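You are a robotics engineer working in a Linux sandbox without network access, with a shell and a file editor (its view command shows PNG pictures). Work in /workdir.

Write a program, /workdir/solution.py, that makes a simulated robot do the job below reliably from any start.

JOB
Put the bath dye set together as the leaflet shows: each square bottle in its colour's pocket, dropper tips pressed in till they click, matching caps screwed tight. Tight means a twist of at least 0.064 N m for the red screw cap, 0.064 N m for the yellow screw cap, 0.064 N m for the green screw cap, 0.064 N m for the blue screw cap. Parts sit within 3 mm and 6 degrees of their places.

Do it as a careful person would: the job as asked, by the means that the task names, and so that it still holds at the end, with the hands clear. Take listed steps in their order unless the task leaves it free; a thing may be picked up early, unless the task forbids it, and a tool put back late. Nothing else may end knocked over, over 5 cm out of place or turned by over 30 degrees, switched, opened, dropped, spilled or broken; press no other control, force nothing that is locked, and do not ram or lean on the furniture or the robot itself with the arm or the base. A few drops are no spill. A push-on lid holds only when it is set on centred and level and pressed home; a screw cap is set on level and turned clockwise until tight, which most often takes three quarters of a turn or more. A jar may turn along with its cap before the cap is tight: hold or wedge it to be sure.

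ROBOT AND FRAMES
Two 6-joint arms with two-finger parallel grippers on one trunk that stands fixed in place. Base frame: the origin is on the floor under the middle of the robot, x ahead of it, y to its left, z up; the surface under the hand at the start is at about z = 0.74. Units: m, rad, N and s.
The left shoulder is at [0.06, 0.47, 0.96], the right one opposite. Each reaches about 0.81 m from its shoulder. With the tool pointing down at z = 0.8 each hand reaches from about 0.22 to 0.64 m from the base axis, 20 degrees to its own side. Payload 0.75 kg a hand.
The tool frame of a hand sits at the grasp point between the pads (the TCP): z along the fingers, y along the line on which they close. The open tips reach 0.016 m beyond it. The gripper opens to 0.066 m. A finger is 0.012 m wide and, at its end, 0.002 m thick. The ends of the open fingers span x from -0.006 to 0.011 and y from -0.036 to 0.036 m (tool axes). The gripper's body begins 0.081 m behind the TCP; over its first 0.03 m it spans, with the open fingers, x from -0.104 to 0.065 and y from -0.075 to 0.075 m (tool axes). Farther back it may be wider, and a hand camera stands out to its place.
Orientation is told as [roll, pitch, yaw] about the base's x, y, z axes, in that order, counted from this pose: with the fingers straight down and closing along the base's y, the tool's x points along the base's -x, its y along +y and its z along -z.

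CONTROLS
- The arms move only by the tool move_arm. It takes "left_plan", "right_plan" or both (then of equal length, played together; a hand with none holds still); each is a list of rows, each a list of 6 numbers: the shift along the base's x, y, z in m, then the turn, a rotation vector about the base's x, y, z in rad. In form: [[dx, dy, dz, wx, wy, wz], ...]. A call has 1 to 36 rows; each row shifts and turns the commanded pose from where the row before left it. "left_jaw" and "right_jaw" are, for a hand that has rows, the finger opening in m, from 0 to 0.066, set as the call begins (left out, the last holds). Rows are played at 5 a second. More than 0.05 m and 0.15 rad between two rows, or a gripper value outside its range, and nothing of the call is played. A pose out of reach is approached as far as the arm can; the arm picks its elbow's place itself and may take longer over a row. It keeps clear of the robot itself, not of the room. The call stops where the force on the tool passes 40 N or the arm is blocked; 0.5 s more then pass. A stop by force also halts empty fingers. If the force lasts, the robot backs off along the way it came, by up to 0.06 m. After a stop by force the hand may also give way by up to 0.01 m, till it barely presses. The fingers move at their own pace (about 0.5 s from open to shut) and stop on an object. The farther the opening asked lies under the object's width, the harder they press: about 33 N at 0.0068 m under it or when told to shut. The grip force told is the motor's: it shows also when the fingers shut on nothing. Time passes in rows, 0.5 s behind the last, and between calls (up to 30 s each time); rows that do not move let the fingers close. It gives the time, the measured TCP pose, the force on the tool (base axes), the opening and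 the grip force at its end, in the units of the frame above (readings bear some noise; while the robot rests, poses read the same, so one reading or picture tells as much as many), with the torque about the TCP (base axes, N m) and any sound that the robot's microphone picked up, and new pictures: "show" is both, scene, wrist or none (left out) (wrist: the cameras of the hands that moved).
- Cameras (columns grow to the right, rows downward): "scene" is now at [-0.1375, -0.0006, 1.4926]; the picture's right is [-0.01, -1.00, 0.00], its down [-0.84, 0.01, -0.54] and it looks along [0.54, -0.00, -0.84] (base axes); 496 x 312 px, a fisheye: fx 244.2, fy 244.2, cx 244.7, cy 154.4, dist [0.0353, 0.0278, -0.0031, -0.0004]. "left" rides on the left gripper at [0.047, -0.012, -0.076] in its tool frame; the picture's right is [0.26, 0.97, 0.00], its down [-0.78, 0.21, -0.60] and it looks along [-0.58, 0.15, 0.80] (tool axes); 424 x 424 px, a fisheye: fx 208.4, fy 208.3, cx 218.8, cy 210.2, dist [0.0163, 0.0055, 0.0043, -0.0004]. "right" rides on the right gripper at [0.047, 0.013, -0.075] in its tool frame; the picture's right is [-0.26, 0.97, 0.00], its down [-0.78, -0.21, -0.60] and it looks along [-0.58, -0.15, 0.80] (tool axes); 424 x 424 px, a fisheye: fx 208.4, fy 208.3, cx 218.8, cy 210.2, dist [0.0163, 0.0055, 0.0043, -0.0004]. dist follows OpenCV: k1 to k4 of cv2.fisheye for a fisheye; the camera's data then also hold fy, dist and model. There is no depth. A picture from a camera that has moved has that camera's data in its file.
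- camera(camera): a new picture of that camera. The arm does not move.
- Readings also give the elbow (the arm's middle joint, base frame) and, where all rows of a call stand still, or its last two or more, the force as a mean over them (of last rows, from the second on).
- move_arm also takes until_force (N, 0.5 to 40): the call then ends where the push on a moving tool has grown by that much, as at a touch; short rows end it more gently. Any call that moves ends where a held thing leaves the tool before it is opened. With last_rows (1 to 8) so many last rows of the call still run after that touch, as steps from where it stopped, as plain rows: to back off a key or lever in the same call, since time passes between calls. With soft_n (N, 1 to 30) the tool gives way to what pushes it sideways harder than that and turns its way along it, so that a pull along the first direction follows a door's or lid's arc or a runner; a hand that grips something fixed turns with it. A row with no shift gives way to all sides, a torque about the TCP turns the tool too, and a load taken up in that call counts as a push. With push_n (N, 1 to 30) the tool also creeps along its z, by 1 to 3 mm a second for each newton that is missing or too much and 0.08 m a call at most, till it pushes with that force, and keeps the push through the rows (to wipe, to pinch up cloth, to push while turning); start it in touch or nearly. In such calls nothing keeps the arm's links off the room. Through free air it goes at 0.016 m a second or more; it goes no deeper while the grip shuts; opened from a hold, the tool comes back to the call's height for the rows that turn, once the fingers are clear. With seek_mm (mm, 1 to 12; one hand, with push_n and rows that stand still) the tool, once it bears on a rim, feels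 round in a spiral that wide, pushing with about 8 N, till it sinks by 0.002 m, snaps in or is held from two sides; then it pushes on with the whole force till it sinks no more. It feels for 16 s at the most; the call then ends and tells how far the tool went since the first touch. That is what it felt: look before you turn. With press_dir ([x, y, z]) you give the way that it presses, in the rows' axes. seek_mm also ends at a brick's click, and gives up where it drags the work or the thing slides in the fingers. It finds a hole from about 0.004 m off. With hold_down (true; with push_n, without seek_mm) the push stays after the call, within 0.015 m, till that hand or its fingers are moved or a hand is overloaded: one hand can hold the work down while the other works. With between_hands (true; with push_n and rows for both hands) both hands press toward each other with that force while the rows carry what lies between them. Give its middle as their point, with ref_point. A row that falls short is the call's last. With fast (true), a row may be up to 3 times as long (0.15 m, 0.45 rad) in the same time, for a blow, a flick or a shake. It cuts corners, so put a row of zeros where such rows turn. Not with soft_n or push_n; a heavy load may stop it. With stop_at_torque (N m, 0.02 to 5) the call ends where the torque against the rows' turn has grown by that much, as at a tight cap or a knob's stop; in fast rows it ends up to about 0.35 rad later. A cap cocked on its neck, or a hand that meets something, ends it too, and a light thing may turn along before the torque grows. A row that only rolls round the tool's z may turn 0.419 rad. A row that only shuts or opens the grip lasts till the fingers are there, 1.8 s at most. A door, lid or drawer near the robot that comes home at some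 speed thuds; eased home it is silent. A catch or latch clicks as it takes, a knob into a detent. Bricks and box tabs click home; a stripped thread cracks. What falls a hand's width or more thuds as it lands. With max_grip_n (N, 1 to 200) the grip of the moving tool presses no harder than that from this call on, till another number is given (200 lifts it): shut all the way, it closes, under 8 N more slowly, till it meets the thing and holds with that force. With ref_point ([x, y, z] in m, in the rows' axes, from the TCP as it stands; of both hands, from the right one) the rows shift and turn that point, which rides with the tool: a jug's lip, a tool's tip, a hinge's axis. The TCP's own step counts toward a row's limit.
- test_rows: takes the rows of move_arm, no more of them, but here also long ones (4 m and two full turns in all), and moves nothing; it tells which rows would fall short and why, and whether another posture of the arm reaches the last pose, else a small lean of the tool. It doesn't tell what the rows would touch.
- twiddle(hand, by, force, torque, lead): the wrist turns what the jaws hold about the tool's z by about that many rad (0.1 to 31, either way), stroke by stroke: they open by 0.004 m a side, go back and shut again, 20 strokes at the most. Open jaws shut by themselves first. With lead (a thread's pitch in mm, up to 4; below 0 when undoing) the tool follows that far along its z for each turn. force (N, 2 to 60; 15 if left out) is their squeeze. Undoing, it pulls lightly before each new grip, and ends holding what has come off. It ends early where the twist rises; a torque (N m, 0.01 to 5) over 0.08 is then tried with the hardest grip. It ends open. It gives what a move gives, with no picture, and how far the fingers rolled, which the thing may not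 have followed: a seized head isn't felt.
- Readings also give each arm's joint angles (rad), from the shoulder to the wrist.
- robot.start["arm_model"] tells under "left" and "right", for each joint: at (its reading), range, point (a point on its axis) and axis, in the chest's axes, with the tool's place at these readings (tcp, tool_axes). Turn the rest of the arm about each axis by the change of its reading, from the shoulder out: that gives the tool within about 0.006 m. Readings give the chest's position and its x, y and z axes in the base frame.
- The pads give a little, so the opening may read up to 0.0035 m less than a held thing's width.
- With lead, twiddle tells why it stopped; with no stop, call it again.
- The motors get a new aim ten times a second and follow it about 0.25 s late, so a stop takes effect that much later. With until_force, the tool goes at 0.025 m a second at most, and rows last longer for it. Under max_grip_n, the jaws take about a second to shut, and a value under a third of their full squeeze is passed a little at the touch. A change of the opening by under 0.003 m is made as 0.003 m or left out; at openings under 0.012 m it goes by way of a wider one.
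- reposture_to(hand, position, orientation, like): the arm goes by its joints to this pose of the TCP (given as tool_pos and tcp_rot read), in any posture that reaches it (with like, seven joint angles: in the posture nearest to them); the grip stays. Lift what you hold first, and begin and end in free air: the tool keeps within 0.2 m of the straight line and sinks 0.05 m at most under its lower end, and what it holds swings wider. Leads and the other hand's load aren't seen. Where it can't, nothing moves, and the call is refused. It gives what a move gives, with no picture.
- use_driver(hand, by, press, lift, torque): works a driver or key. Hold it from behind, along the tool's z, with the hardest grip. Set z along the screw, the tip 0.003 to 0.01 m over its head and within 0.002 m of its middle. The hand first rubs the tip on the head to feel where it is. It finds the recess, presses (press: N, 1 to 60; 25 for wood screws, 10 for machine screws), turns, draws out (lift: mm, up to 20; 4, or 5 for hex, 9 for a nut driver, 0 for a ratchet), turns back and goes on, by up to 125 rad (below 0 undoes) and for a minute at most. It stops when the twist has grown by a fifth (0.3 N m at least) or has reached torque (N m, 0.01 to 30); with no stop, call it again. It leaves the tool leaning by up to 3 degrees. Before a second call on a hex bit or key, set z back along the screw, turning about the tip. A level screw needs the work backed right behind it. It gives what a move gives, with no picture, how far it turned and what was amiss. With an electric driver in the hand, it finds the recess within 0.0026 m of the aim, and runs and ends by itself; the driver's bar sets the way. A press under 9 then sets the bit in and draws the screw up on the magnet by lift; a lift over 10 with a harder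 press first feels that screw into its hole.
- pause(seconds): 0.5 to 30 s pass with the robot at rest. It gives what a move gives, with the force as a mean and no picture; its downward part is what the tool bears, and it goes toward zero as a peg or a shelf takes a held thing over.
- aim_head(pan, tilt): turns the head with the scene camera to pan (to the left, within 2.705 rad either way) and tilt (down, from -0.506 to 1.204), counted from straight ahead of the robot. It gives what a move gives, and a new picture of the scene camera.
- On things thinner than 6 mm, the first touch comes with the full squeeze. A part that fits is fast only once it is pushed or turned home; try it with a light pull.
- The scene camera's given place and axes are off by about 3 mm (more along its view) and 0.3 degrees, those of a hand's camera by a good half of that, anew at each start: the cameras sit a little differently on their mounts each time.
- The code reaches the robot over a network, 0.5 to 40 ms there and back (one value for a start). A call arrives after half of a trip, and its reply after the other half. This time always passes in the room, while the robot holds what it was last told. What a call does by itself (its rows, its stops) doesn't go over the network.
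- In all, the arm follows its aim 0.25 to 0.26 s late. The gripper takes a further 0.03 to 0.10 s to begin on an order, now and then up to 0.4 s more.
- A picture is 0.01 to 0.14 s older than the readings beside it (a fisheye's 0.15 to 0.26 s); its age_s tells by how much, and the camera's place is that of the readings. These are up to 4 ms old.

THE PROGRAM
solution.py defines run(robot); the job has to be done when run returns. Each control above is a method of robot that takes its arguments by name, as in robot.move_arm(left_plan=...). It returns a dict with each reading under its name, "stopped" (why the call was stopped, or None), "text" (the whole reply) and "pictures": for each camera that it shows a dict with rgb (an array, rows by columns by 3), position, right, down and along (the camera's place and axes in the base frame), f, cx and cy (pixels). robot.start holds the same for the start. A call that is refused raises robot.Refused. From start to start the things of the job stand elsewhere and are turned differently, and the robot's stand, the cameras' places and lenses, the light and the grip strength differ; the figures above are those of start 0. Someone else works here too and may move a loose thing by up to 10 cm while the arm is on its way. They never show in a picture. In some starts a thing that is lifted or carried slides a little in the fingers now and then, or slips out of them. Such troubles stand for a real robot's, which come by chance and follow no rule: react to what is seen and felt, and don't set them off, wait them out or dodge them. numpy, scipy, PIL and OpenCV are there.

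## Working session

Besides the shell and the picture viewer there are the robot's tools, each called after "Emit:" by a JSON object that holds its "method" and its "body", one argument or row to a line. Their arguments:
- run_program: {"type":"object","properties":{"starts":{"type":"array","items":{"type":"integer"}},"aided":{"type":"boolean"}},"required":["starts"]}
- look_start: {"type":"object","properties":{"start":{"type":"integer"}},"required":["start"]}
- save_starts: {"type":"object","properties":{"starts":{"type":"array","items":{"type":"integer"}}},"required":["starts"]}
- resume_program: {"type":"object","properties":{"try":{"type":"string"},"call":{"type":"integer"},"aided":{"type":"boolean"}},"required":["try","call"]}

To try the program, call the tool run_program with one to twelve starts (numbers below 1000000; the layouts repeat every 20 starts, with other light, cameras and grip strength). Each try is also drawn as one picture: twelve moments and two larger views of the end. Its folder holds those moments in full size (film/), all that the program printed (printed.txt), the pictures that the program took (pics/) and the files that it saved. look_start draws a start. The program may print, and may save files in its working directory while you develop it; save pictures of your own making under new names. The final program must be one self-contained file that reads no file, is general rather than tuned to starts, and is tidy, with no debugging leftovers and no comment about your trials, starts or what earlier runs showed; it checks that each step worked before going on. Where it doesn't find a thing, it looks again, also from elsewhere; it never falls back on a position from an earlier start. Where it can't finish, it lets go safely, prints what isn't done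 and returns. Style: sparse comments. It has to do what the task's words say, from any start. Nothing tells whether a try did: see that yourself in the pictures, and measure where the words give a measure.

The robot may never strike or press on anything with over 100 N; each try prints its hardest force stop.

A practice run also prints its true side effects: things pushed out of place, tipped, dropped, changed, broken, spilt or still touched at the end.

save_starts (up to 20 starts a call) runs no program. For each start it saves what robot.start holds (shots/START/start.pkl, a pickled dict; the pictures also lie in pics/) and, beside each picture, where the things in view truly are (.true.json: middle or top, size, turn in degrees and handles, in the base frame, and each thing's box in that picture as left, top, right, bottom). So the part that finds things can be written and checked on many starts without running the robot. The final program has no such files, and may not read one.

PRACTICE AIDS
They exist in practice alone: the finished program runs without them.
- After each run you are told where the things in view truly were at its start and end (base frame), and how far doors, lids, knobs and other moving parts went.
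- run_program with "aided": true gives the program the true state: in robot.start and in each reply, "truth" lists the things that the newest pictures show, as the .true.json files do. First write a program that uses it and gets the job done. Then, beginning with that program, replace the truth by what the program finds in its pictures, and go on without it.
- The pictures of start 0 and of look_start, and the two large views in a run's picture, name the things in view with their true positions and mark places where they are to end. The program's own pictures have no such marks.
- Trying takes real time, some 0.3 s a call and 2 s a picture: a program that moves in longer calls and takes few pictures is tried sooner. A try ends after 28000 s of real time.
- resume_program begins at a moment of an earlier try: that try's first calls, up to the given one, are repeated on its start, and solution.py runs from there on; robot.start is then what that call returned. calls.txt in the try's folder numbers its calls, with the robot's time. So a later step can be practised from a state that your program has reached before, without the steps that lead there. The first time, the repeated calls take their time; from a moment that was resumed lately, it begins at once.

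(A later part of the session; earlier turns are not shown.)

View /workdir/runs/030_start8/film.png

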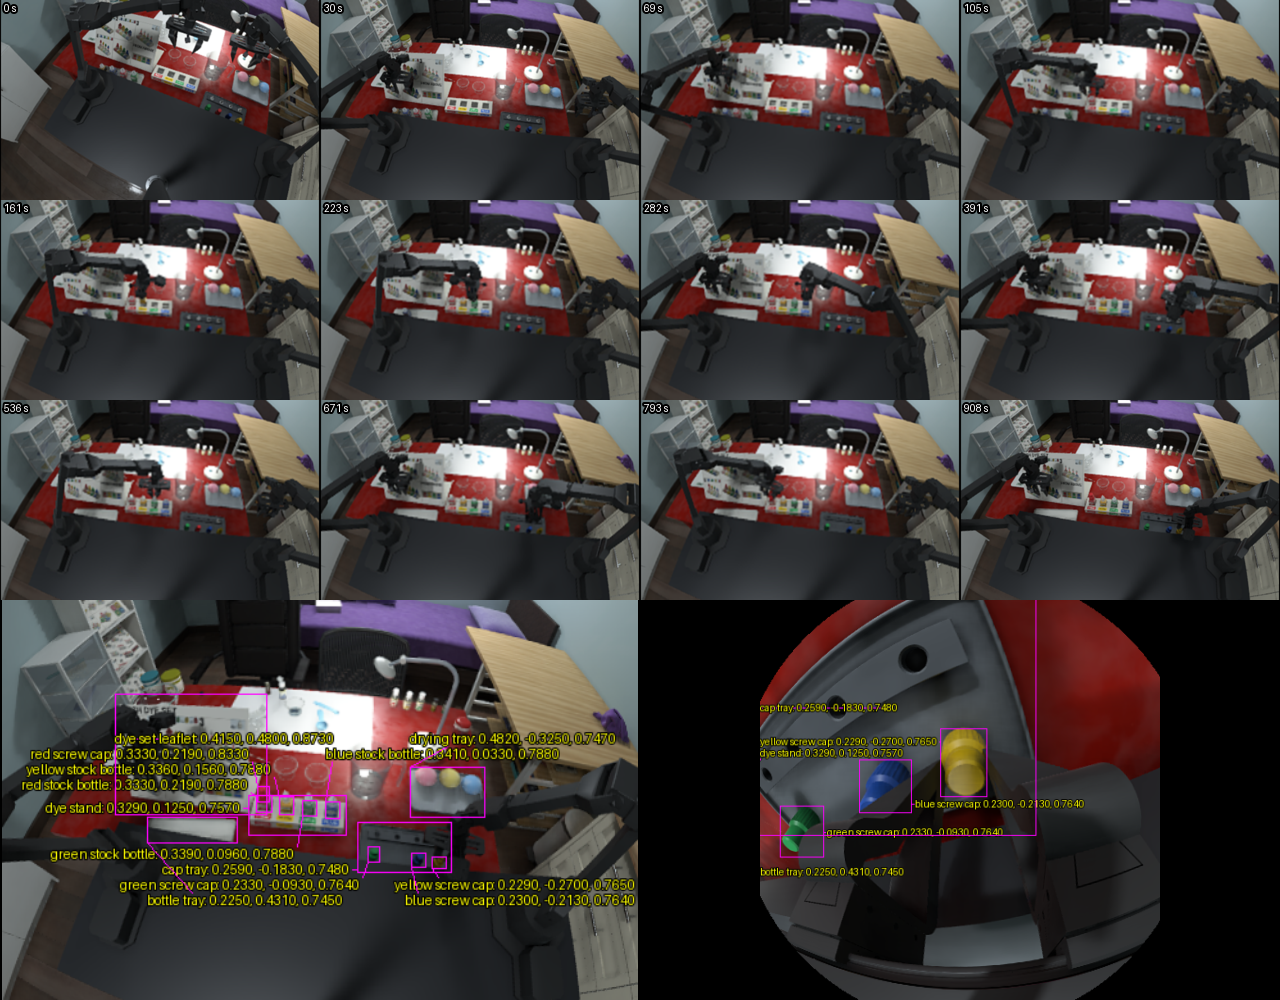

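```bash
cd /workdir && grep -vE "step foot|start foot|bear " runs/030_start13/printed.txt | grep -E "slide|pulled|Trying|TEXT|== p|lowered|offsets" | cut -c1-200 | head -90
```

```text
[8 15.1] left offsets [-0.81 -0.03  0.    0.58  0.2  -2.74] stand [516.55  26.12 774.  ] yaw -89.7 misfit 0.9
[11 19.2] left offsets [-0.82 -0.24  0.28  0.61  0.2  -2.59] stand [515.59  26.5  774.06] yaw -89.6 misfit 0.9
[14 24.4] left offsets [-0.88 -0.23  0.27  0.67  0.19 -2.82] stand [515.78  26.79 774.07] yaw -89.8 misfit 1.0
[17 28.5] left offsets [-0.88 -0.2   0.18  0.71  0.31 -2.77] stand [515.42  26.84 774.16] yaw -89.7 misfit 1.0
[22 42.4] right offsets [-0.29 -0.08  0.01  1.96 -1.88  0.85] stand [517.76  29.49 774.05] yaw -89.9 misfit 0.6
[25 45.1] right offsets [-0.5  -0.01 -0.21  2.48 -1.46  0.98] stand [516.    29.12 774.16] yaw -90.1 misfit 1.4
[28 50.1] right offsets [-0.61 -0.02 -0.15  2.68 -1.47  0.75] stand [515.96  28.9  774.17] yaw -90.0 misfit 1.6
[31 54.3] right offsets [-0.67  0.11 -0.41  2.78 -1.34  0.59] stand [516.2   28.87 774.27] yaw -89.9 misfit 1.6
[33 59.4] == slide [516.15  28.27 774.  ] yaw -89.7 [[425.02  28.27 774.  ]
[56 98.9]    pulled [428.72  65.24 774.  ] yaw -90.5 dye stand [0.425, 0.06, 0.757] y-91 t0; bottle tray [0.443, 0.359, 0.745] y-86 t0; cap tray [0.479, -0.273, 0.748] y-93 t0
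[59 106.4] == pick left red bottle [446.68 330.59 744.  ] yaw 10.0
[70 124.2]    lowered left -1.4 left p [447.09 326.27 801.28] err [ 0.95  0.72 -1.37] [-0.13 -0.31  0.05] F [-1.1, 0.6, 1.8] Mz 0.0 gap 52.0 g 0.0
[72 127.2] == place left red bottle [445.69 328.92 744.15] yaw -82.4
[89 143.0]    lowered left 5.6 left p [440.29 155.53 810.46] err [ 1.15 -0.5   5.55] [0.05 0.23 0.08] F [0.1, 0.6, 8.8] Mz 0.03 gap 33.1 g 33.4
[92 146.3] == pick left yellow bottle [436.21 460.85 744.  ] yaw 0.0
[103 159.7]    lowered left 0.4 left p [433.98 458.26 803.13] err [-0.72  0.16  0.36] [-0.11  0.96  0.09] F [-3.0, 0.5, 2.4] Mz 0.01 gap 52.1 g 0.0
[105 162.7] == place left yellow bottle [434.73 461.49 744.27] yaw -90.4
[124 179.7]    lowered left 6.0 left p [436.13  89.45 808.56] err [-0.04 -1.13  5.95] [ 0.91  0.44 -0.02] F [-4.9, 3.9, 9.5] Mz 0.11 gap 33.2 g 32.7
[127 183.0] == pick left green bottle [450.5  263.13 744.  ] yaw 0.0
[137 195.3]    lowered left -0.4 left p [453.8  263.84 802.44] err [-0.73  0.41 -0.38] [0.78 0.11 0.25] F [-1.9, 1.6, 1.0] Mz -0.02 gap 52.2 g 0.0
[139 198.3] == place left green bottle [451.17 262.93 744.32] yaw 8.5
[155 213.9]    lowered left 6.2 left p [435.97  34.53 808.24] err [ 0.21 -1.16  6.23] [ 0.02 -0.05 -0.3 ] F [1.8, -2.2, 13.2] Mz 0.02 gap 33.1 g 33.3
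[158 217.3] == pick left blue bottle [440.35 395.55 744.  ] yaw 0.0
[170 232.1]    lowered left -0.4 left p [442.81 395.3  802.24] err [-1.23  0.25 -0.36] [ 0.27  0.16 -0.1 ] F [-0.9, 0.3, 1.2] Mz 0.0 gap 52.1 g 0.2
[172 235.1] == put_down left blue bottle [440.64 394.91 744.1 ] yaw 2.5
[180 245.4]    lowered left 8.0 left p [361.29 -15.07 797.83] err [0.71 1.12 8.01] [ 0.25 -0.09  0.07] F [-2.7, 4.8, 4.4] Mz 0.0 gap 33.1 g 32.8
[183 248.9] == pick right blue bottle [358.8  -14.64 740.  ] yaw 0.0
[200 270.4]    lowered left -0.1 right p [364.62 -10.27 798.42] err [ 0.25 -0.11 -0.07] [ 0.02  0.59 -0.28] F [-1.9, -3.0, 0.6] Mz 0.02 gap 52.0 g 0.0
[202 273.4] == place right blue bottle [360.98 -10.16 739.99] yaw 0.1
[225 294.4]    lowered left 3.9 right p [436.87 -22.23 808.19] err [1.64 1.26 3.91] [-0.05  0.55  0.01] F [-3.1, -4.6, 8.8] Mz -0.02 gap 33.1 g 33.6
[231 302.1] == pick right dropper tip of the red bottle [ 524.74 -186.28  754.8 ] yaw 0.0
[243 319.6]    lowered left -0.6 right p [ 520.82 -186.18  777.68] err [-0.22 -0.78 -0.62] [-0.87  0.17 -0.04] F [-5.2, -3.8, 1.2] Mz 0.01 gap 32.0 g 0.1
[245 322.6] == put_down right dropper tip of the red bottle [ 524.43 -185.4   759.3 ] yaw -180.0
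[254 336.7]    lowered left 9.3 right p [362.85 -14.56 769.75] err [1.01 1.79 9.28] [0.15 0.05 0.09] F [0.3, 2.9, 9.5] Mz -0.04 gap 11.6 g 33.4
[257 340.0] == pick left dropper tip of the red bottle [358.99 -14.17 750.8 ] yaw 0.0
[271 359.5]    lowered left 0.4 left p [363.71 -19.38 770.86] err [ 0.28 -0.35  0.39] [-0.21  0.32  0.03] F [-3.5, 5.1, 0.6] Mz 0.0 gap 32.1 g 0.0
[273 362.5] == place left dropper tip of the red bottle [360.04 -19.03 751.47] yaw -0.0
[287 374.7]    lowered left 6.6 left p [441.17 155.19 850.31] err [ 0.45 -0.49  6.55] [ 1.11  0.56 -0.25] F [-2.1, 1.8, 6.0] Mz 0.0 gap 11.6 g 33.5
[289 376.2] move_arm TEXT heard: snap
[292 379.5] == pick right dropper tip of the yellow bottle [ 523.31 -242.07  754.8 ] yaw 0.0
[303 396.5]    lowered left 1.0 right p [ 520.35 -241.45  778.94] err [1.3  0.17 0.98] [ 0.08 -0.35  0.03] F [-2.8, -2.5, 2.1] Mz -0.01 gap 32.4 g 0.1
[305 399.6] == put_down right dropper tip of the yellow bottle [ 522.45 -241.62  758.96] yaw -180.0
[314 413.6]    lowered left 9.4 right p [361.71 -14.25 771.54] err [1.55 1.99 9.38] [ 0.1   0.1  -0.02] F [-2.1, -1.8, 6.0] Mz 0.03 gap 11.6 g 32.9
[317 416.9] == pick left dropper tip of the yellow bottle [359.52 -13.97 750.8 ] yaw 0.0
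[331 435.4]    lowered left -3.8 left p [362.79 -17.38 766.75] err [-0.82  1.18 -3.8 ] [ 0.04  0.1  -0.07] F [0.4, -0.9, 2.5] Mz 0.0 gap 32.4 g 0.0
[333 438.5] == place left dropper tip of the yellow bottle [360.21 -18.56 751.54] yaw -0.0
[347 450.6]    lowered left 6.4 left p [440.71  92.29 845.9 ] err [ 0.92 -1.53  6.41] [0.5  0.33 0.01] F [0.1, -1.0, 10.4] Mz -0.01 gap 11.6 g 32.9
[350 452.7] move_arm TEXT heard: snap
[353 456.1] == pick right dropper tip of the green bottle [ 521.83 -298.76  754.8 ] yaw 0.0
[365 474.1]    lowered left -0.1 right p [ 516.23 -297.91  778.01] err [-0.92 -0.35 -0.12] [-0.88  0.82  0.07] F [-5.3, -2.6, 1.1] Mz 0.0 gap 32.4 g 0.0
[367 477.1] == put_down right dropper tip of the green bottle [ 520.55 -297.56  759.13] yaw -180.0
[377 491.8]    lowered left 10.7 right p [364.08 -14.66 772.79] err [ 1.    1.63 10.68] [0.38 0.05 0.04] F [-0.9, -0.9, 6.9] Mz -0.02 gap 11.4 g 33.0
[380 495.2] == pick left dropper tip of the green bottle [358.99 -14.24 750.8 ] yaw 0.0
[395 514.5]    lowered left 0.4 left p [362.31 -19.99 770.95] err [ 0.38 -0.05  0.39] [0.43 0.24 0.03] F [-4.1, 8.5, 1.4] Mz 0.0 gap 32.4 g 0.0
[397 517.6] == place left dropper tip of the green bottle [358.54 -19.94 751.56] yaw 0.0
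[415 532.8]    lowered left 7.1 left p [440.18  30.94 849.26] err [ 0.54 -1.24  7.03] [1.09 1.13 0.19] F [-1.4, 0.9, 5.0] Mz 0.01 gap 11.4 g 32.9
[417 534.2] move_arm TEXT heard: snap
[420 537.5] == pick right dropper tip of the blue bottle [ 518.21 -354.    754.8 ] yaw 0.0
[431 555.3]    lowered left 0.9 right p [ 513.53 -355.11  779.2 ] err [-1.23 -0.76  0.88] [0.23 0.31 0.12] F [-5.5, -2.1, 0.7] Mz 0.0 gap 32.4 g 0.0
[433 558.5] == place right dropper tip of the blue bottle [ 518.16 -354.35  759.31] yaw 180.0
[460 581.6]    lowered left 58.8 right p [436.7  -25.67 912.88] err [ 2.14  1.57 69.74] [-0.    1.15 -0.11] F [-2.9, -1.8, 0.9] Mz 0.04 gap 11.3 g 33.1
[472 591.6]    lowered left 10.2 right p [436.09 -27.97 851.06] err [ 1.26  0.63 10.27] [-0.76  1.1  -0.12] F [1.9, 2.1, 7.6] Mz -0.03 gap 11.3 g 33.1
[486 602.1]    lowered left 10.4 right p [433.84 -28.02 850.87] err [ 0.71  0.73 10.42] [-0.07  0.19 -0.26] F [1.1, 0.1, 7.1] Mz -0.04 gap 11.3 g 33.1
[495 609.0]    lowered left 9.7 right p [436.57 -27.75 850.9 ] err [0.11 0.8  9.74] [ 0.22 -0.09 -0.07] F [2.0, 2.6, 10.3] Mz -0.01 gap 11.3 g 33.1
Trying again: the dropper tip of the blue bottle does not go in.
[497 611.3] == place right dropper tip of the blue bottle [ 518.16 -354.35  759.31] yaw 180.0
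[507 619.5]    lowered left 10.4 right p [435.51 -27.83 850.98] err [ 0.8   1.2  10.42] [ 0.51 -0.44 -0.23] F [1.3, 0.4, 8.7] Mz 0.0 gap 11.3 g 33.7
[518 627.6]    lowered left 10.2 right p [435.38 -27.73 850.94] err [ 0.82  1.23 10.19] [ 0.18  0.22 -0.05] F [-4.4, -4.4, 7.3] Mz 0.0 gap 11.3 g 33.0
[529 636.1]    lowered left 10.4 right p [434.23 -28.3  850.82] err [ 1.    0.58 10.35] [ 0.62 -0.05 -0.15] F [0.9, 0.8, 7.9] Mz 0.03 gap 11.3 g 33.0
[540 644.4]    lowered left 10.5 right p [436.68 -28.14 851.02] err [ 0.77  0.61 10.51] [ 0.01  0.3  -0.09] F [-0.3, 1.4, 5.5] Mz 0.0 gap 11.3 g 33.0
Trying again: the dropper tip of the blue bottle does not go in.
[542 646.6] == place right dropper tip of the blue bottle [ 518.16 -354.35  759.31] yaw 180.0
[554 661.4] move_arm TEXT heard: snap
[554 661.4]    lowered left 7.8 right p [437.14 -27.77 849.62] err [-1.62  0.32  7.83] [ 0.96 -0.19  0.05] F [2.7, 3.7, 17.2] Mz 0.01 gap 11.3 g 33.6
[557 664.8] == pick right red cap [ 458.83 -237.97  744.  ] yaw 0.0
[567 678.0]    lowered left 0.4 right p [ 458.05 -236.01  771.6 ] err [-0.65 -0.5   0.36] [-0.26  0.39 -0.15] F [-2.5, -1.1, 1.7] Mz 0.02 gap 44.3 g 0.1
[569 681.1] == put_down right red cap [ 459.44 -236.18  744.25] yaw 137.5
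[577 693.3]    lowered left 9.6 right p [360.2  -15.65 768.49] err [0.48 0.49 9.58] [-0.2  -0.04  0.13] F [-0.9, -2.9, 9.4] Mz 0.02 gap 26.4 g 32.8
[580 696.6] == pick left red cap [358.5 -15.6 740. ] yaw 0.0
[593 714.7]    lowered left -1.3 left p [358.91 -19.13 766.86] err [-0.62  1.58 -1.32] [ 0.2   0.45 -0.07] F [-2.2, 1.8, 2.0] Mz -0.02 gap 44.4 g 0.0
[595 717.8] == place left red cap [358.54 -20.71 741.18] yaw -0.0
[610 731.3]    lowered left 6.1 left p [436.77 155.42 846.05] err [-0.03 -0.21  6.05] [ 0.98  1.05 -0.24] F [-3.6, 4.8, 4.5] Mz 0.05 gap 26.2 g 32.9
[660 813.5] == pick right yellow cap [ 455.22 -359.14  744.  ] yaw 0.0
[672 830.6]    lowered left 0.2 right p [ 454.6  -356.74  771.5 ] err [ 0.65 -0.    0.24] [0.15 0.3  0.02] F [-3.6, -0.1, 0.9] Mz 0.03 gap 44.4 g 0.0
[674 833.6] == put_down right yellow cap [ 454.69 -357.41  744.27] yaw 137.5
[681 845.5]    lowered left 9.9 right p [360.09 -15.55 768.38] err [0.9  0.59 9.9 ] [ 0.3   0.01 -0.01] F [-5.1, -6.7, 6.2] Mz 0.02 gap 26.4 g 32.7
[684 848.8] == pick left yellow cap [358.9  -15.26 740.  ] yaw 0.0
[697 867.0]    lowered left -2.0 left p [359.5  -18.21 766.14] err [-0.47  0.88 -2.02] [0.16 0.11 0.05] F [-3.6, 7.0, 0.5] Mz 0.0 gap 43.7 g 0.0
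[699 870.0] == place left yellow cap [358.97 -19.09 741.16] yaw -0.0
[718 886.3]    lowered left 6.5 left p [437.6   92.4  844.88] err [ 0.96 -1.15  6.46] [ 1.46  1.6  -0.  ] F [-7.6, 7.1, 3.9] Mz 0.01 gap 26.2 g 33.0
```

```bash
cd /workdir && awk -F'[[ ]' '$2>=433 && $2<=556' runs/030_start13/printed.txt | cut -c1-220 | grep -vE "fit sight_load" | awk 'NR<=12 || (NR>=30 && NR<=75) || NR>=150'; grep -E "Trying|TEXT" runs/030_start13/printed.txt | grep -v snap | cut -c1-250
```

```text
[433 558.5] == place right dropper tip of the blue bottle [ 518.16 -354.35  759.31] yaw 180.0
[436 563.5]       held [ 3.81  0.33 16.87] [ 0.01  0.   -0.  ] | [([0.427, -0.037, 0.854], 1)]
[436 563.5]    v58 fit sight_stand 203/232 at [430.97  65.71 776.42] moved [3.19 2.67 2.37] [ 0.52  0.87 -0.19]
[436 563.5]    v58 fit sight_socket 63/218 at [436.74 -26.72 751.45] moved [-0.3   0.41  0.  ] [-0.01 -0.02 -0.11]
[436 563.5]       off centre [0. 0.]
[437 564.8]    settled right p [435.94 -28.19 862.04] err [ 0.8  -0.38 -2.32] [-0.16 -0.07  0.25] F [-4.8, -6.0, -0.7] Mz 0.03 gap 11.4 g 33.1
[439 565.8]       held [ 3.63  0.46 17.2 ] [ 0.01 -0.02 -0.  ] | [([0.433, -0.034, 0.846], 1)]
[439 565.8]    v59 fit sight_stand 147/172 at [430.76  65.86 776.93] moved [-0.21  0.15  0.5 ] [-0.08 -0.   -0.1 ]
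[439 565.8]    v59 fit sight_socket 72/160 at [436.68 -26.54 752.09] moved [ 0.01  0.5  -0.01] [-0.    0.01  0.34]
[439 565.8]       off centre [0. 0.]
[439 565.8]    settled right p [436.16 -28.48 861.87] err [ 1.24 -1.07 -2.46] [0.04 0.08 0.23] F [-0.5, -0.1, 1.8] Mz -0.05 gap 11.4 g 33.2
[439 565.8]       start foot err [ 1.56 -1.21 18.73] sag [ 1.13 37.31 -6.22 -5.62  1.95 -2.39] play [ 2.63 22.44  7.23  2.54  4.01  2.71]
[457 579.5]       step foot err [ 1.19  1.37 48.96] [-0.89  1.91  0.08] F [-4.6, -3.8, -0.2] q-aim [  0.39  49.41 -69.87  -0.98  35.12  -1.25]
[458 580.2]       step foot err [ 1.41  1.5  56.89] [-0.62  1.69 -0.19] F [1.0, 1.7, 0.6] q-aim [  0.92  53.62 -52.03  -5.38  22.29  -1.09]
[459 580.9]       step foot err [ 0.06 -0.14 58.85] [-0.9   1.97 -0.16] F [-1.5, -1.4, -0.5] q-aim [ 0.83 42.53 -0.93 -6.41 -1.47  2.88]
[460 581.6]       step foot err [ 1.57  1.56 69.68] [-0.    1.15 -0.11] F [-2.9, -1.8, 0.9] q-aim [  1.29  26.75 -22.19  -8.17  13.49   2.52]
[460 581.6]    lowered left 58.8 right p [436.7  -25.67 912.88] err [ 2.14  1.57 69.74] [-0.    1.15 -0.11] F [-2.9, -1.8, 0.9] Mz 0.04 gap 11.3 g 33.1
[462 584.7]    settled right p [434.52 -27.09 862.54] err [-0.42  0.33 -2.79] [-0.19  0.22  0.09] F [2.7, 3.2, -2.4] Mz -0.01 gap 11.3 g 33.0
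[464 585.7]       held [ 3.3   0.47 17.71] [ 0.01 -0.09 -0.  ] | [([0.431, -0.032, 0.847], 2)]
[464 585.7]    v60 fit sight_stand 160/187 at [430.59  65.02 774.82] moved [-0.17 -0.84 -2.11] [ 0.46 -0.03  0.09]
[464 585.7]    v60 fit sight_socket 54/191 at [436.27 -27.7  749.26] moved [-0.38 -0.03  0.01] [ 0.01 -0.02  0.44]
[464 585.7]       off centre [0. 0.]
[464 585.7]    settled right p [434.62 -27.19 863.03] err [-0.56  1.75  1.05] [-0.65  0.2  -0.  ] F [3.7, 3.3, -2.1] Mz 0.0 gap 11.3 g 32.7
[464 585.7]       start foot err [-0.31  1.09 22.23] sag [  1.41  49.55 -15.69  -4.61   6.57  -2.72] play [ 2.63 22.49  7.26  2.55  4.02  2.71]
[465 586.6]       step foot err [ 1.35 -0.68 22.72] [-0.76  0.3  -0.1 ] F [-1.8, -1.7, 0.8] q-aim [ -2.81  27.89 -22.22   2.22   7.48  -5.85]
[466 587.3]       step foot err [ 1.18 -0.12 20.94] [-0.65  0.47 -0.1 ] F [-6.9, -8.1, -0.8] q-aim [  0.87  26.5  -17.1  -10.03   9.82   1.37]
[467 588.0]       step foot err [ 0.74  0.71 19.88] [-0.41  0.81  0.02] F [-5.0, -5.8, -0.1] q-aim [  0.15  25.65 -20.51  -4.38   7.08  -1.67]
[468 588.8]       step foot err [-0.21 -0.44 17.53] [-0.76  1.09  0.03] F [2.4, 2.8, 1.7] q-aim [  1.4   23.63 -13.88  -6.23   3.81  -4.22]
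[469 589.5]       step foot err [-0.11 -0.54 16.73] [-0.76  1.09  0.02] F [-3.2, -4.5, 0.4] q-aim [  1.17  18.77 -13.56  -6.71  13.2   -4.3 ]
[470 590.2]       step foot err [ 0.92  0.56 15.16] [-0.53  0.86 -0.  ] F [-0.5, 0.8, 1.2] q-aim [  1.47  16.02 -15.19  -8.77   7.12  -3.2 ]
[471 590.9]       step foot err [-1.44 -0.77 10.58] [-1.05  1.56 -0.09] F [-6.3, -7.5, 1.2] q-aim [  1.69  19.29 -16.66  -5.32   8.27  -0.66]
[472 591.6]       step foot err [ 0.71  0.25 10.22] [-0.76  1.1  -0.12] F [1.9, 2.1, 7.6] q-aim [  0.87  15.27 -16.71  -2.32  11.25   1.58]
[472 591.6]    lowered left 10.2 right p [436.09 -27.97 851.06] err [ 1.26  0.63 10.27] [-0.76  1.1  -0.12] F [1.9, 2.1, 7.6] Mz -0.03 gap 11.3 g 33.1
[473 592.9]    settled right p [434.77 -28.65 865.45] err [1.08 0.29 2.44] [ 0.04 -0.1  -0.14] F [9.3, 9.6, -0.1] Mz 0.02 gap 11.3 g 32.7
[475 594.0]       held [ 3.2   0.45 17.94] [ 0.01 -0.11 -0.  ] | [([0.431, -0.033, 0.85], 1)]
[475 594.0]    v61 fit sight_stand 155/185 at [430.65  65.13 774.57] moved [ 0.06  0.11 -0.25] [ 0.21 -0.09 -0.16]
[475 594.0]    v61 fit sight_socket 50/196 at [436.26 -26.98 748.67] moved [-0.24  0.5   0.  ] [-0.01 -0.01 -0.05]
[475 594.0]       off centre [0. 0.]
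[476 594.9]    settled right p [433.3  -29.42 863.8 ] err [-0.14 -0.25  2.15] [ 0.17 -0.22  0.05] F [9.1, 9.6, -0.2] Mz 0.04 gap 11.3 g 32.8
[476 594.9]       start foot err [ 0.28 -0.58 23.36] sag [  0.68  45.79 -17.    -5.7    8.02  -1.38] play [ 2.63 22.49  7.27  2.62  4.03  2.59]
[477 595.7]       step foot err [ 0.55  2.45 22.35] [ 0.68 -0.1  -0.23] F [-7.1, -8.8, -0.8] q-aim [  0.82  30.23 -30.21  -3.46  13.23   0.88]
[478 596.4]       step foot err [-0.05  1.74 21.41] [ 0.45  0.08 -0.28] F [-2.3, -3.6, 0.1] q-aim [  0.77  27.15 -17.73   1.88   0.8    5.71]
[479 597.2]       step foot err [-0.31 -0.03 20.97] [-0.29  0.31 -0.18] F [-7.2, -8.9, -1.5] q-aim [  1.12  31.15 -33.31  -3.26  20.81   5.11]
[480 597.9]       step foot err [-0.15  0.23 20.99] [-0.18  0.2  -0.19] F [-2.5, -3.4, 0.9] q-aim [  0.84  23.67 -12.6   -2.4   10.97   4.59]
[481 598.6]       step foot err [ 1.07  1.39 20.05] [ 0.16  0.02 -0.21] F [-3.1, -3.1, 1.2] q-aim [ -0.23  20.21 -17.09  -0.33   6.41   3.61]
[482 599.3]       step foot err [-0.82 -1.   18.25] [-0.46  0.54 -0.18] F [-5.1, -5.3, 0.1] q-aim [  0.56  17.48 -15.67  -4.36   9.66   4.38]
[483 600.0]       step foot err [-0.54  0.08 14.67] [-0.29  0.42 -0.22] F [1.8, 1.7, 2.3] q-aim [  1.38  15.77 -11.77  -5.75   8.34   5.57]
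[484 600.7]       step foot err [-0.32  1.1  12.31] [-0.07  0.42 -0.24] F [-0.6, -0.8, 2.4] q-aim [  0.51  13.6  -14.86   1.57   8.12   4.65]
[485 601.4]       step foot err [ 0.04  0.11 10.68] [-0.24  0.31 -0.25] F [-5.3, -7.7, 3.0] q-aim [  0.48   7.67 -10.04  -2.35   4.29   5.23]
[486 602.1]       step foot err [ 0.61  0.69 10.41] [-0.07  0.19 -0.26] F [1.1, 0.1, 7.1] q-aim [  0.42   2.63 -16.33  -4.56  10.25   5.48]
[486 602.1]    lowered left 10.4 right p [433.84 -28.02 850.87] err [ 0.71  0.73 10.42] [-0.07  0.19 -0.26] F [1.1, 0.1, 7.1] Mz -0.04 gap 11.3 g 33.1
[487 603.5]    settled right p [435.91 -28.95 863.59] err [-0.54  0.28  0.99] [ 0.06  0.12 -0.17] F [-0.2, 0.4, -2.7] Mz -0.05 gap 11.3 g 33.1
[489 604.5]       held [ 3.15  0.44 18.05] [ 0.02 -0.11  0.  ] | [([0.433, -0.034, 0.849], 2)]
[489 604.5]    v62 fit sight_stand 143/172 at [430.84  65.4  775.25] moved [0.19 0.26 0.68] [ 0.02 -0.04  0.08]
[489 604.5]    v62 fit sight_socket 62/183 at [436.56 -26.64 749.33] moved [-0.28  0.55  0.01] [-0.01 -0.02  0.2 ]
[489 604.5]       off centre [0. 0.]
[489 604.5]    settled right p [436.21 -28.66 864.3 ] err [-0.54  0.31  1.94] [ 0.1   0.05 -0.25] F [0.3, 1.7, -3.0] Mz 0.02 gap 11.3 g 33.0
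[489 604.5]       start foot err [-0.27 -0.07 23.13] sag [  0.85  45.4  -18.1   -4.78   9.83   0.71] play [ 2.64 22.49  7.15  2.7   3.86  2.67]
[545 653.9]    v68 fit sight_stand 178/281 at [428.93  65.27 774.19] moved [-1.65 -0.16 -0.77] [-0.97 -0.3   0.23]
[545 653.9]    v68 fit sight_socket 140/238 at [435.84 -27.56 749.66] moved [0.38 0.1  0.05] [ 0.02  0.04 -0.12]
[545 653.9]       off centre [-0.1   0.38]
[548 657.2]    settled right p [439.15 -27.84 862.11] err [-0.82  0.99 -1.2 ] [0.   0.11 0.14] F [7.1, 9.7, -1.7] Mz -0.01 gap 11.3 g 32.5
[550 658.2]       held [ 3.16  0.64 17.68] [0.04 0.04 0.  ] | [([0.435, -0.033, 0.847], 1)]
[550 658.2]    v69 fit sight_stand 167/243 at [428.3   65.68 774.53] moved [-0.63  0.41  0.33] [-0.22 -0.17 -0.06]
[550 658.2]    v69 fit sight_socket 81/187 at [435.15 -27.35 750.32] moved [ 0.35 -0.01 -0.01] [ 0.    0.01 -0.05]
[550 658.2]       off centre [-0.1   0.38]
[550 658.2]    settled right p [439.16 -27.93 862.33] err [ 0.3   0.2  -0.65] [0.34 0.26 0.25] F [7.0, 9.1, -1.3] Mz -0.03 gap 11.3 g 33.3
[550 658.2]       start foot err [ 0.27  0.32 20.57] sag [ -1.97  55.24 -39.99   0.87  24.47  -3.  ] play [ 2.64 22.92  7.65  2.63  3.84  2.33]
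[551 659.2]       step foot err [-0.3  -0.57 18.74] [ 0.1   0.39 -0.04] F [2.0, 2.7, 1.7] q-aim [ -1.87  31.13 -34.89   0.12  18.93  -4.46]
[552 659.9]       step foot err [ 0.22  0.05 13.66] [0.33 0.21 0.01] F [2.2, 2.3, 1.5] q-aim [ -2.04  25.78 -22.69  -1.22  11.8   -1.44]
[553 660.6]       step foot err [-0.98  0.36  8.8 ] [0.5  0.27 0.07] F [4.7, 5.7, 12.5] q-aim [ -1.09  16.86 -16.39   1.4    9.05  -4.12]
[554 661.4] move_arm TEXT heard: snap
[554 661.4]       step foot err [-1.53  0.8   7.84] [ 0.96 -0.19  0.05] F [2.7, 3.7, 17.2] q-aim [-0.42 -5.04 -4.18  6.96  2.75 -5.31]
[554 661.4]    lowered left 7.8 right p [437.14 -27.77 849.62] err [-1.62  0.32  7.83] [ 0.96 -0.19  0.05] F [2.7, 3.7, 17.2] Mz 0.01 gap 11.3 g 33.6
[556 663.2]    open right p [435.47 -29.94 847.33] F [1.0, 1.7, -1.0] Mz 0.0 gap 27.3 g 0.2
Trying again: the dropper tip of the blue bottle does not go in.
Trying again: the dropper tip of the blue bottle does not go in.
[928 1185.0] move_arm TEXT right hand out of reach, approached as far as the arm can: row 1 (row 1: the arm is stretched; short by 0.004 m and 0.0 rad)
Trying again: the right arm was stopped: it cannot get there.
```

```bash
cd /workdir && awk -F'[[ ]' '$2>=439 && $2<=460' runs/030_start13/printed.txt | grep foot | cut -c1-220; awk -F'[[ ]' '$2>=202 && $2<=226' runs/030_start13/printed.txt | grep -E "foot|settled" | cut -c1-220;  awk -F'[[ ]' '$2>=900 && $2<=945' runs/030_start13/printed.txt | cut -c1-200 | head -70
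```

```text
[439 565.8]       start foot err [ 1.56 -1.21 18.73] sag [ 1.13 37.31 -6.22 -5.62  1.95 -2.39] play [ 2.63 22.44  7.23  2.54  4.01  2.71]
[440 567.0]       step foot err [-0.47  0.77 15.27] [ 0.21  0.79 -0.16] F [-1.7, -1.7, 1.2] q-aim [  1.59  25.05 -19.2   -5.54  10.67  -1.92]
[441 567.7]       step foot err [ 1.01  1.44 16.27] [ 0.21  0.61 -0.13] F [-6.9, -8.9, -0.5] q-aim [  0.84  27.4  -24.14  -1.55  16.11   2.54]
[442 568.4]       step foot err [ 0.53  0.86 16.74] [ 0.04  0.74 -0.23] F [-4.8, -4.3, 0.6] q-aim [ 1.22 22.71 -8.66 -3.03 -1.26  4.42]
[443 569.1]       step foot err [ 0.39  0.6  18.32] [-0.08  0.79 -0.21] F [1.5, 2.0, 2.1] q-aim [  1.22  18.65 -13.6   -3.61   4.87   4.19]
[444 569.8]       step foot err [ 0.39  0.6  18.12] [-0.08  0.79 -0.21] F [-1.4, -1.8, 0.8] q-aim [ 1.13 13.57 -5.69 -4.09 -0.15  3.92]
[445 570.5]       step foot err [-0.17  0.6  14.05] [-0.47  1.31 -0.16] F [-5.3, -6.2, -0.2] q-aim [  0.96  27.58 -29.91  -1.81  16.15   3.22]
[446 571.2]       step foot err [ 0.44  1.04 15.37] [-0.36  1.31 -0.15] F [-4.0, -4.1, 0.4] q-aim [  0.34  25.3  -16.2    0.46  12.97   2.17]
[447 571.9]       step foot err [ 0.37  1.36 17.75] [-0.47  1.42 -0.09] F [-7.4, -8.3, -0.9] q-aim [  1.49  27.17 -27.86  -1.31  13.56   2.75]
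[448 572.7]       step foot err [-0.7   0.16 18.79] [-0.87  1.71 -0.1 ] F [-6.3, -6.6, -1.2] q-aim [  1.44  25.21 -15.78  -1.06  10.18   2.72]
[449 573.5]       step foot err [ 1.21  1.83 20.85] [-0.47  1.31 -0.11] F [-0.7, 0.4, 1.6] q-aim [  0.82  22.53 -17.99  -1.07   9.72   2.13]
[450 574.2]       step foot err [-0.22  0.52 21.46] [-1.04  1.94 -0.07] F [-7.3, -8.5, -1.3] q-aim [  0.81  31.94 -36.59   0.02  21.71   1.95]
[451 575.0]       step foot err [ 1.61  2.24 26.71] [-0.7   1.48  0.01] F [0.7, 1.1, 1.6] q-aim [  1.56  31.46 -33.06  -3.07  20.04   1.01]
[452 575.7]       step foot err [-0.01  0.23 25.94] [-1.16  1.89 -0.19] F [-4.6, -6.4, -1.1] q-aim [ 0.84 24.33  0.36 -1.63 -5.37 -0.44]
[453 576.4]       step foot err [ 1.38  1.82 27.98] [-0.87  1.72 -0.22] F [-6.1, -7.9, -0.6] q-aim [  0.74  29.85 -34.11  -2.08  19.37   4.37]
[454 577.3]       step foot err [ 1.19  0.86 32.24] [-1.1   1.89 -0.2 ] F [-6.2, -8.1, -1.3] q-aim [  0.46  31.85 -34.56  -3.64  16.67   3.76]
[455 578.0]       step foot err [ 0.89  1.73 38.08] [-0.88  1.88 -0.1 ] F [-7.1, -7.2, -0.2] q-aim [  1.53  30.51 -33.39  -7.09  14.43   3.24]
[456 578.7]       step foot err [ 0.54  1.22 42.45] [-1.    1.99 -0.03] F [-6.7, -7.7, -1.2] q-aim [  1.    33.6  -37.22  -0.9   17.56   1.56]
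[457 579.5]       step foot err [ 1.19  1.37 48.96] [-0.89  1.91  0.08] F [-4.6, -3.8, -0.2] q-aim [  0.39  49.41 -69.87  -0.98  35.12  -1.25]
[458 580.2]       step foot err [ 1.41  1.5  56.89] [-0.62  1.69 -0.19] F [1.0, 1.7, 0.6] q-aim [  0.92  53.62 -52.03  -5.38  22.29  -1.09]
[459 580.9]       step foot err [ 0.06 -0.14 58.85] [-0.9   1.97 -0.16] F [-1.5, -1.4, -0.5] q-aim [ 0.83 42.53 -0.93 -6.41 -1.47  2.88]
[460 581.6]       step foot err [ 1.57  1.56 69.68] [-0.    1.15 -0.11] F [-2.9, -1.8, 0.9] q-aim [  1.29  26.75 -22.19  -8.17  13.49   2.52]
[209 282.9]    settled right p [435.77 -24.23 843.71] err [ 0.2  -0.39  1.49] [-0.1   0.03  0.12] F [-7.0, -8.7, -1.1] Mz 0.02 gap 33.1 g 32.9
[211 283.9]    settled right p [435.77 -24.04 843.61] err [ 0.39 -0.6   2.33] [ 0.13 -0.    0.13] F [-6.6, -8.1, -0.7] Mz 0.04 gap 33.1 g 32.2
[211 283.9]       start foot err [ 0.55 -0.41 39.32] sag [ 0.23 30.57  8.16 -1.32  1.81 -1.06] play [ 2.76 21.84  8.07  2.58  4.16  2.97]
[212 284.9]       step foot err [ 0.3   0.84 38.66] [ 0.47  0.06 -0.06] F [-5.8, -7.1, -0.6] q-aim [-0.14  6.06 12.17 -1.83  0.14 -3.46]
[213 285.7]       step foot err [-0.22  0.17 36.35] [ 0.3   0.17 -0.08] F [-1.4, -1.3, 0.9] q-aim [ 0.35  3.05 11.74  2.08  1.    3.29]
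[214 286.4]       step foot err [ 0.51  0.98 32.75] [ 0.41  0.06 -0.1 ] F [-1.9, -1.6, 0.8] q-aim [ 0.28  3.19  9.82  2.08 -0.2   3.58]
[215 287.2]       step foot err [ 0.07 -0.32 27.82] [ 0.01  0.29 -0.11] F [-6.7, -6.8, -0.4] q-aim [ 0.01  7.52  6.18  0.56 -0.77  3.67]
[216 288.0]       step foot err [ 0.07 -0.38 24.41] [-0.05  0.29 -0.13] F [-6.5, -7.5, 0.5] q-aim [ 0.45  6.39 11.77 -5.58  3.61  4.58]
[217 288.7]       step foot err [-0.17 -0.01 20.92] [ 0.01  0.34 -0.16] F [-3.7, -5.4, 0.9] q-aim [ 0.34  4.98 12.59 -3.69  2.41  4.72]
[218 289.4]       step foot err [ 0.41  0.91 18.84] [ 0.24  0.28 -0.17] F [0.1, -0.7, 1.6] q-aim [-0.28  2.63  9.59  2.06  2.32  4.16]
[219 290.1]       step foot err [ 0.37  0.8  14.63] [ 0.12  0.33 -0.08] F [1.0, 1.9, 1.1] q-aim [ 0.44  4.55  8.39  1.68 -2.71  3.4 ]
[220 290.8]       step foot err [ 0.48  1.1  12.03] [ 0.12  0.33 -0.09] F [-0.8, -1.1, 1.2] q-aim [0.43 4.15 7.51 1.83 1.21 3.53]
[221 291.5]       step foot err [-0.18 -0.72  7.28] [-0.39  0.56 -0.1 ] F [-7.4, -7.6, 0.1] q-aim [ 0.29  8.6   5.37 -0.17  2.36  3.86]
[222 292.2]       step foot err [-0.03 -0.01  4.31] [-0.28  0.73 -0.11] F [-7.5, -8.4, 1.1] q-aim [-0.73 12.16  1.06 -1.66 11.43  2.59]
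[223 292.9]       step foot err [0.86 1.22 4.03] [-0.05  0.67  0.01] F [-2.7, -3.6, 4.0] q-aim [-0.32 11.21  0.74  0.54  9.63  1.01]
[224 293.6]       step foot err [0.87 1.12 3.93] [-0.05  0.67  0.  ] F [1.5, 0.6, 5.4] q-aim [ 0.13  5.57  9.43  0.41 -4.7  -1.89]
[225 294.4]       step foot err [1.08 1.21 3.92] [-0.05  0.55  0.01] F [-3.1, -4.6, 8.8] q-aim [ 0.73 -0.49  9.91 -2.01 -5.75 -0.84]
[900 1159.0]       step foot err [0.6  0.66 2.84] [-0.17 -0.34 -0.07] F [-0.9, -0.3, 1.7] q-aim [ 4.59  7.32 -1.05  7.72  1.15  1.07]
[901 1159.8]       step foot err [ 0.26 -0.09  0.09] [-0.41 -0.24  0.1 ] F [-2.3, -1.7, 1.4] q-aim [ 5.6   7.12 -2.78  1.28  6.72  4.7 ]
[901 1159.8]    lowered left 0.1 right p [ 456.09 -296.73  770.47] err [ 0.21 -0.02  0.09] [-0.41 -0.24  0.1 ] F [-2.3, -1.7, 1.4] Mz -0.06 gap 44.3 g 0.1
[902 1161.3]    shut right p [ 456.17 -296.92  770.15] F [-3.6, -1.7, 2.2] Mz -0.03 gap 26.8 g 32.7
[903 1162.8] == place right blue cap [ 456.87 -296.71  743.37] yaw -180.0
[906 1167.3]    v96 fit sight_load 57/84 at [437.85 -30.94 876.63] moved [-0.37  0.1   0.66] [0.03 0.02 0.  ]
[906 1167.3]    v96 fit sight_load 55/83 at [437.88 -30.98 876.85] moved [-0.34  0.06  0.88] [0.04 0.02 0.  ]
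[906 1167.3]       held [ 0.31 -0.1  26.43] [ 0.03 -0.02 -0.  ] | blue screw cap [0.434, -0.036, 0.896] y-93 t1
[906 1167.3]    v96 fit sight_stand 160/191 at [431.35  64.91 773.86] moved [ 3.6   2.3  -0.03] [ 0.24  0.59 -0.28]
[906 1167.3]    v96 fit sight_socket 80/120 at [437.04 -27.97 749.53] moved [-0.47  0.12  0.02] [-0.   -0.02  0.09]
[906 1167.3]       off centre [-0.12 -0.47]
[908 1170.3]    settled right p [437.71 -29.53 864.93] err [-0.12 -1.11 -1.01] [-0.31  0.12 -0.29] F [8.6, 9.1, -0.1] Mz 0.0 gap 26.8 g 32.9
[910 1171.3]    v97 fit sight_load 57/83 at [437.66 -29.46 838.68] moved [ 0.03 -0.05  0.18] [ 0.04  0.03 -0.  ]
[910 1171.3]    v97 fit sight_load 55/83 at [437.64 -29.46 838.65] moved [ 0.02 -0.05  0.15] [ 0.04  0.04 -0.  ]
[910 1171.3]       held [ 0.34 -0.04 26.25] [ 0.06 -0.05 -0.  ] | blue screw cap [0.434, -0.035, 0.859] y-94 t1
[910 1171.3]    v97 fit sight_stand 114/118 at [430.29  65.17 774.18] moved [-1.06  0.26  0.32] [ 0.1  -0.08 -0.04]
[910 1171.3]    v97 fit sight_socket 57/94 at [436.84 -27.61 749.68] moved [ 0.42  0.19 -0.  ] [-0.01  0.02 -0.05]
[910 1171.3]       off centre [-0.19  0.42]
[910 1171.3]    settled right p [437.61 -29.43 864.93] err [ 0.19 -1.25 -0.  ] [-0.37  0.23 -0.25] F [7.5, 9.0, -0.5] Mz -0.03 gap 26.8 g 32.6
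[910 1171.3]       start foot err [ 0.29 -1.54 25.49] sag [ 0.88 31.6  -1.48 -2.04 -4.03  0.45] play [ 2.57 22.63  8.04  2.58  4.49  2.15]
[911 1172.4]       step foot err [ 0.37  0.65 23.07] [0.04 0.32 0.14] F [-3.2, -4.7, 1.0] q-aim [ 0.96 13.82 -6.15 -4.22 -0.5   0.14]
[912 1173.2]       step foot err [ 0.02 -0.72 18.48] [-0.54  0.63 -0.19] F [-6.4, -7.3, -0.8] q-aim [ 0.78 20.09 -8.35 -2.35  0.12  1.57]
[913 1174.0]       step foot err [ 0.57  0.76 17.69] [-0.54  0.74  0.02] F [-2.9, -4.4, 0.7] q-aim [  1.27  29.45 -27.11  -5.35  18.03   2.85]
[914 1174.7]       step foot err [ 1.08  1.72 22.  ] [-0.53  0.91  0.1 ] F [-6.7, -9.2, -0.4] q-aim [  0.42  36.49 -39.67   1.21  18.15  -2.34]
[915 1175.5]       step foot err [ 1.46  2.07 30.4 ] [-0.53  0.9   0.19] F [-8.2, -8.7, -0.4] q-aim [  0.8   36.63 -39.9    1.82  18.52  -4.8 ]
[916 1176.2]       step foot err [ 0.94  1.23 35.87] [-0.77  1.14  0.04] F [-6.5, -7.7, -0.1] q-aim [  0.42  36.78 -30.1    2.12  12.02  -2.63]
[917 1176.9]       step foot err [ 1.14  1.27 42.07] [-0.77  1.13  0.12] F [-6.7, -6.9, -1.1] q-aim [  0.73  37.74 -34.24  -0.79  13.79  -3.22]
[918 1177.6]       step foot err [ 0.3   0.58 46.04] [-0.94  1.19  0.16] F [-5.5, -6.0, -2.1] q-aim [  1.66  31.23 -12.13  -3.79   1.24  -3.7 ]
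[919 1178.3]       step foot err [ 1.69  1.47 53.22] [-0.9   1.02  0.01] F [-4.4, -6.9, -1.2] q-aim [  0.74  53.74 -80.23  -1.38  41.75  -1.51]
[920 1179.1]       step foot err [ 3.04  2.75 75.03] [ 0.1   0.07 -0.02] F [-3.2, -4.0, 0.3] q-aim [  0.98  56.01 -90.42  -7.08  41.29   0.23]
[921 1179.8]       step foot err [-2.44 -2.05 77.41] [-1.03  1.44 -0.01] F [-1.3, -1.6, -0.8] q-aim [  0.64  60.13 -27.74  -1.56  22.64   0.7 ]
[922 1180.5]       step foot err [ 0.13  0.54 81.45] [-0.17  0.59 -0.04] F [1.4, -0.3, -1.7] q-aim [ 0.97 48.07 -1.48  1.47  1.9   3.55]
[923 1181.3]       step foot err [-0.63 -1.49 72.  ] [-1.19  1.18 -0.03] F [2.9, 2.6, -1.1] q-aim [ 1.07 59.2  -1.48 -2.23 -4.    2.69]
[924 1182.1]       step foot err [-0.1  -0.76 87.01] [-0.21  0.38 -0.13] F [-2.3, -2.2, -0.3] q-aim [ 0.74 28.28 -1.48 -6.17 12.69  2.71]
[925 1182.8]       step foot err [-0.88 -0.45 81.56] [-0.41  0.86 -0.03] F [0.7, 0.2, 0.0] q-aim [ 0.72 32.52 -1.48 -2.46  3.28  3.42]
[926 1183.5]       step foot err [-0.66 -1.04 84.1 ] [-0.4   0.7  -0.02] F [-1.4, -2.3, 0.9] q-aim [ 0.69 23.01 -1.48  0.24  8.57  2.62]
[927 1184.3]       step foot err [-2.85 -3.97 73.81] [-1.65  1.77  0.01] F [-0.1, 0.4, 1.4] q-aim [ 0.49 35.78 -1.48 -4.99 18.06  0.34]
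[928 1185.0] move_arm TEXT right hand out of reach, approached as far as the arm can: row 1 (row 1: the arm is stretched; short by 0.004 m and 0.0 rad)
[930 1189.0] SNAP blue cap
[930 1189.0] == place right blue cap [ 456.87 -296.71  743.37] yaw -180.0
[933 1194.1]    v98 fit sight_load 64/82 at [438.7  -25.47 885.31] moved [ 0.46  0.08 -0.24] [-0.04 -0.07 -0.  ]
[933 1194.1]    v98 fit sight_load 67/82 at [438.75 -25.48 885.25] moved [ 0.51  0.06 -0.3 ] [-0.05 -0.09 -0.  ]
[933 1194.1]       held [-0.12  0.03 26.5 ] [ 0.1  -0.13 -0.  ] | blue screw cap [0.435, -0.031, 0.905] y87 t1
[933 1194.1]    v98 fit sight_stand 212/311 at [429.23  65.35 774.55] moved [-1.07  0.18  0.36] [-0.24 -0.13  0.13]
[933 1194.1]    v98 fit sight_socket 96/127 at [435.46 -27.82 750.45] moved [-0.16 -0.12 -0.01] [ 0.   -0.   -0.24]
[933 1194.1]       off centre [ 0.12 -0.16]
[935 1197.2]    settled right p [435.67 -29.03 865.88] err [-0.42 -1.05 -1.07] [-0.57  0.29  0.07] F [9.6, 10.1, 0.3] Mz -0.01 gap 26.8 g 33.0
[937 1198.2]    v99 fit sight_load 73/82 at [435.42 -29.22 839.59] moved [-0.01 -0.03 -0.  ] [-0.03 -0.06  0.  ]
[937 1198.2]    v99 fit sight_load 77/83 at [435.41 -29.22 839.59] moved [-0.02 -0.02  0.  ] [-0.03 -0.04  0.  ]
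[937 1198.2]       held [-0.1   0.01 26.5 ] [ 0.13 -0.19 -0.  ] | blue screw cap [0.432, -0.034, 0.86] y87 t2
[937 1198.2]    v99 fit sight_stand 177/228 at [428.6   65.52 774.41] moved [-0.63  0.16 -0.14] [-0.16 -0.08  0.06]
[937 1198.2]    v99 fit sight_socket 60/92 at [434.92 -27.73 750.55] moved [-0.21 -0.13 -0.03] [ 0.   -0.01  0.07]
[937 1198.2]       off centre [ 0.13 -0.21]
[937 1198.2]    settled right p [435.67 -29.03 866.08] err [ 0.25 -1.48  0.  ] [-0.45  0.31  0.01] F [8.8, 9.7, -1.0] Mz 0.0 gap 26.8 g 32.7
[937 1198.2]       start foot err [ 0.22 -1.63 25.51] sag [ 0.93 32.27  1.76  0.85  3.42  0.66] play [ 2.57 22.75  8.01  2.58  4.49  2.13]
[938 1199.2]       step foot err [ 0.5   0.83 24.2 ] [ 0.13  0.2  -0.02] F [-5.1, -5.0, -0.1] q-aim [ 1.38  8.59  4.54 -2.15  1.23  1.57]
[939 1199.9]       step foot err [-0.29 -0.84 21.04] [-0.28  0.37 -0.03] F [0.4, 2.4, 2.2] q-aim [ 0.98  3.53 12.16  1.13 -5.74  1.92]
[940 1200.6]       step foot err [-0.13 -0.86 15.93] [-0.33  0.48 -0.06] F [-2.1, -2.8, 0.7] q-aim [ 0.37  4.77  6.39 -2.32  5.41  2.56]
[941 1201.3]       step foot err [ 0.13 -0.61 10.52] [-0.45  0.59 -0.07] F [-5.8, -6.4, 0.9] q-aim [ 0.79  9.86 -0.05 -3.56  8.5   4.03]
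[942 1202.1]       step foot err [ 0.28 -0.36  6.8 ] [-0.57  0.71 -0.08] F [-2.5, -4.6, 0.9] q-aim [ 0.92 13.78 -3.5  -3.71 11.66  4.27]
[943 1202.8]       step foot err [0.87 0.73 6.53] [-0.33  0.53  0.03] F [-1.7, -2.5, 0.9] q-aim [ 1.29  9.38  1.15 -3.47  6.3   2.82]
[944 1203.5]       step foot err [0.3  0.77 5.35] [-0.28  0.71 -0.09] F [4.4, 4.9, 9.7] q-aim [ 0.56  4.44  5.28  0.88 -5.36  0.88]
[944 1203.5]    lowered left 5.4 right p [435.93 -26.7  845.93] err [0.63 0.9  5.35] [-0.28  0.71 -0.09] F [4.4, 4.9, 9.7] Mz -0.01 gap 26.8 g 33.0
[944 1203.5] == screw
[945 1205.4]    shut right p [435.42 -27.3  845.89] F [-6.2, -6.4, 1.3] Mz 0.0 gap 27.2 g 14.3
```

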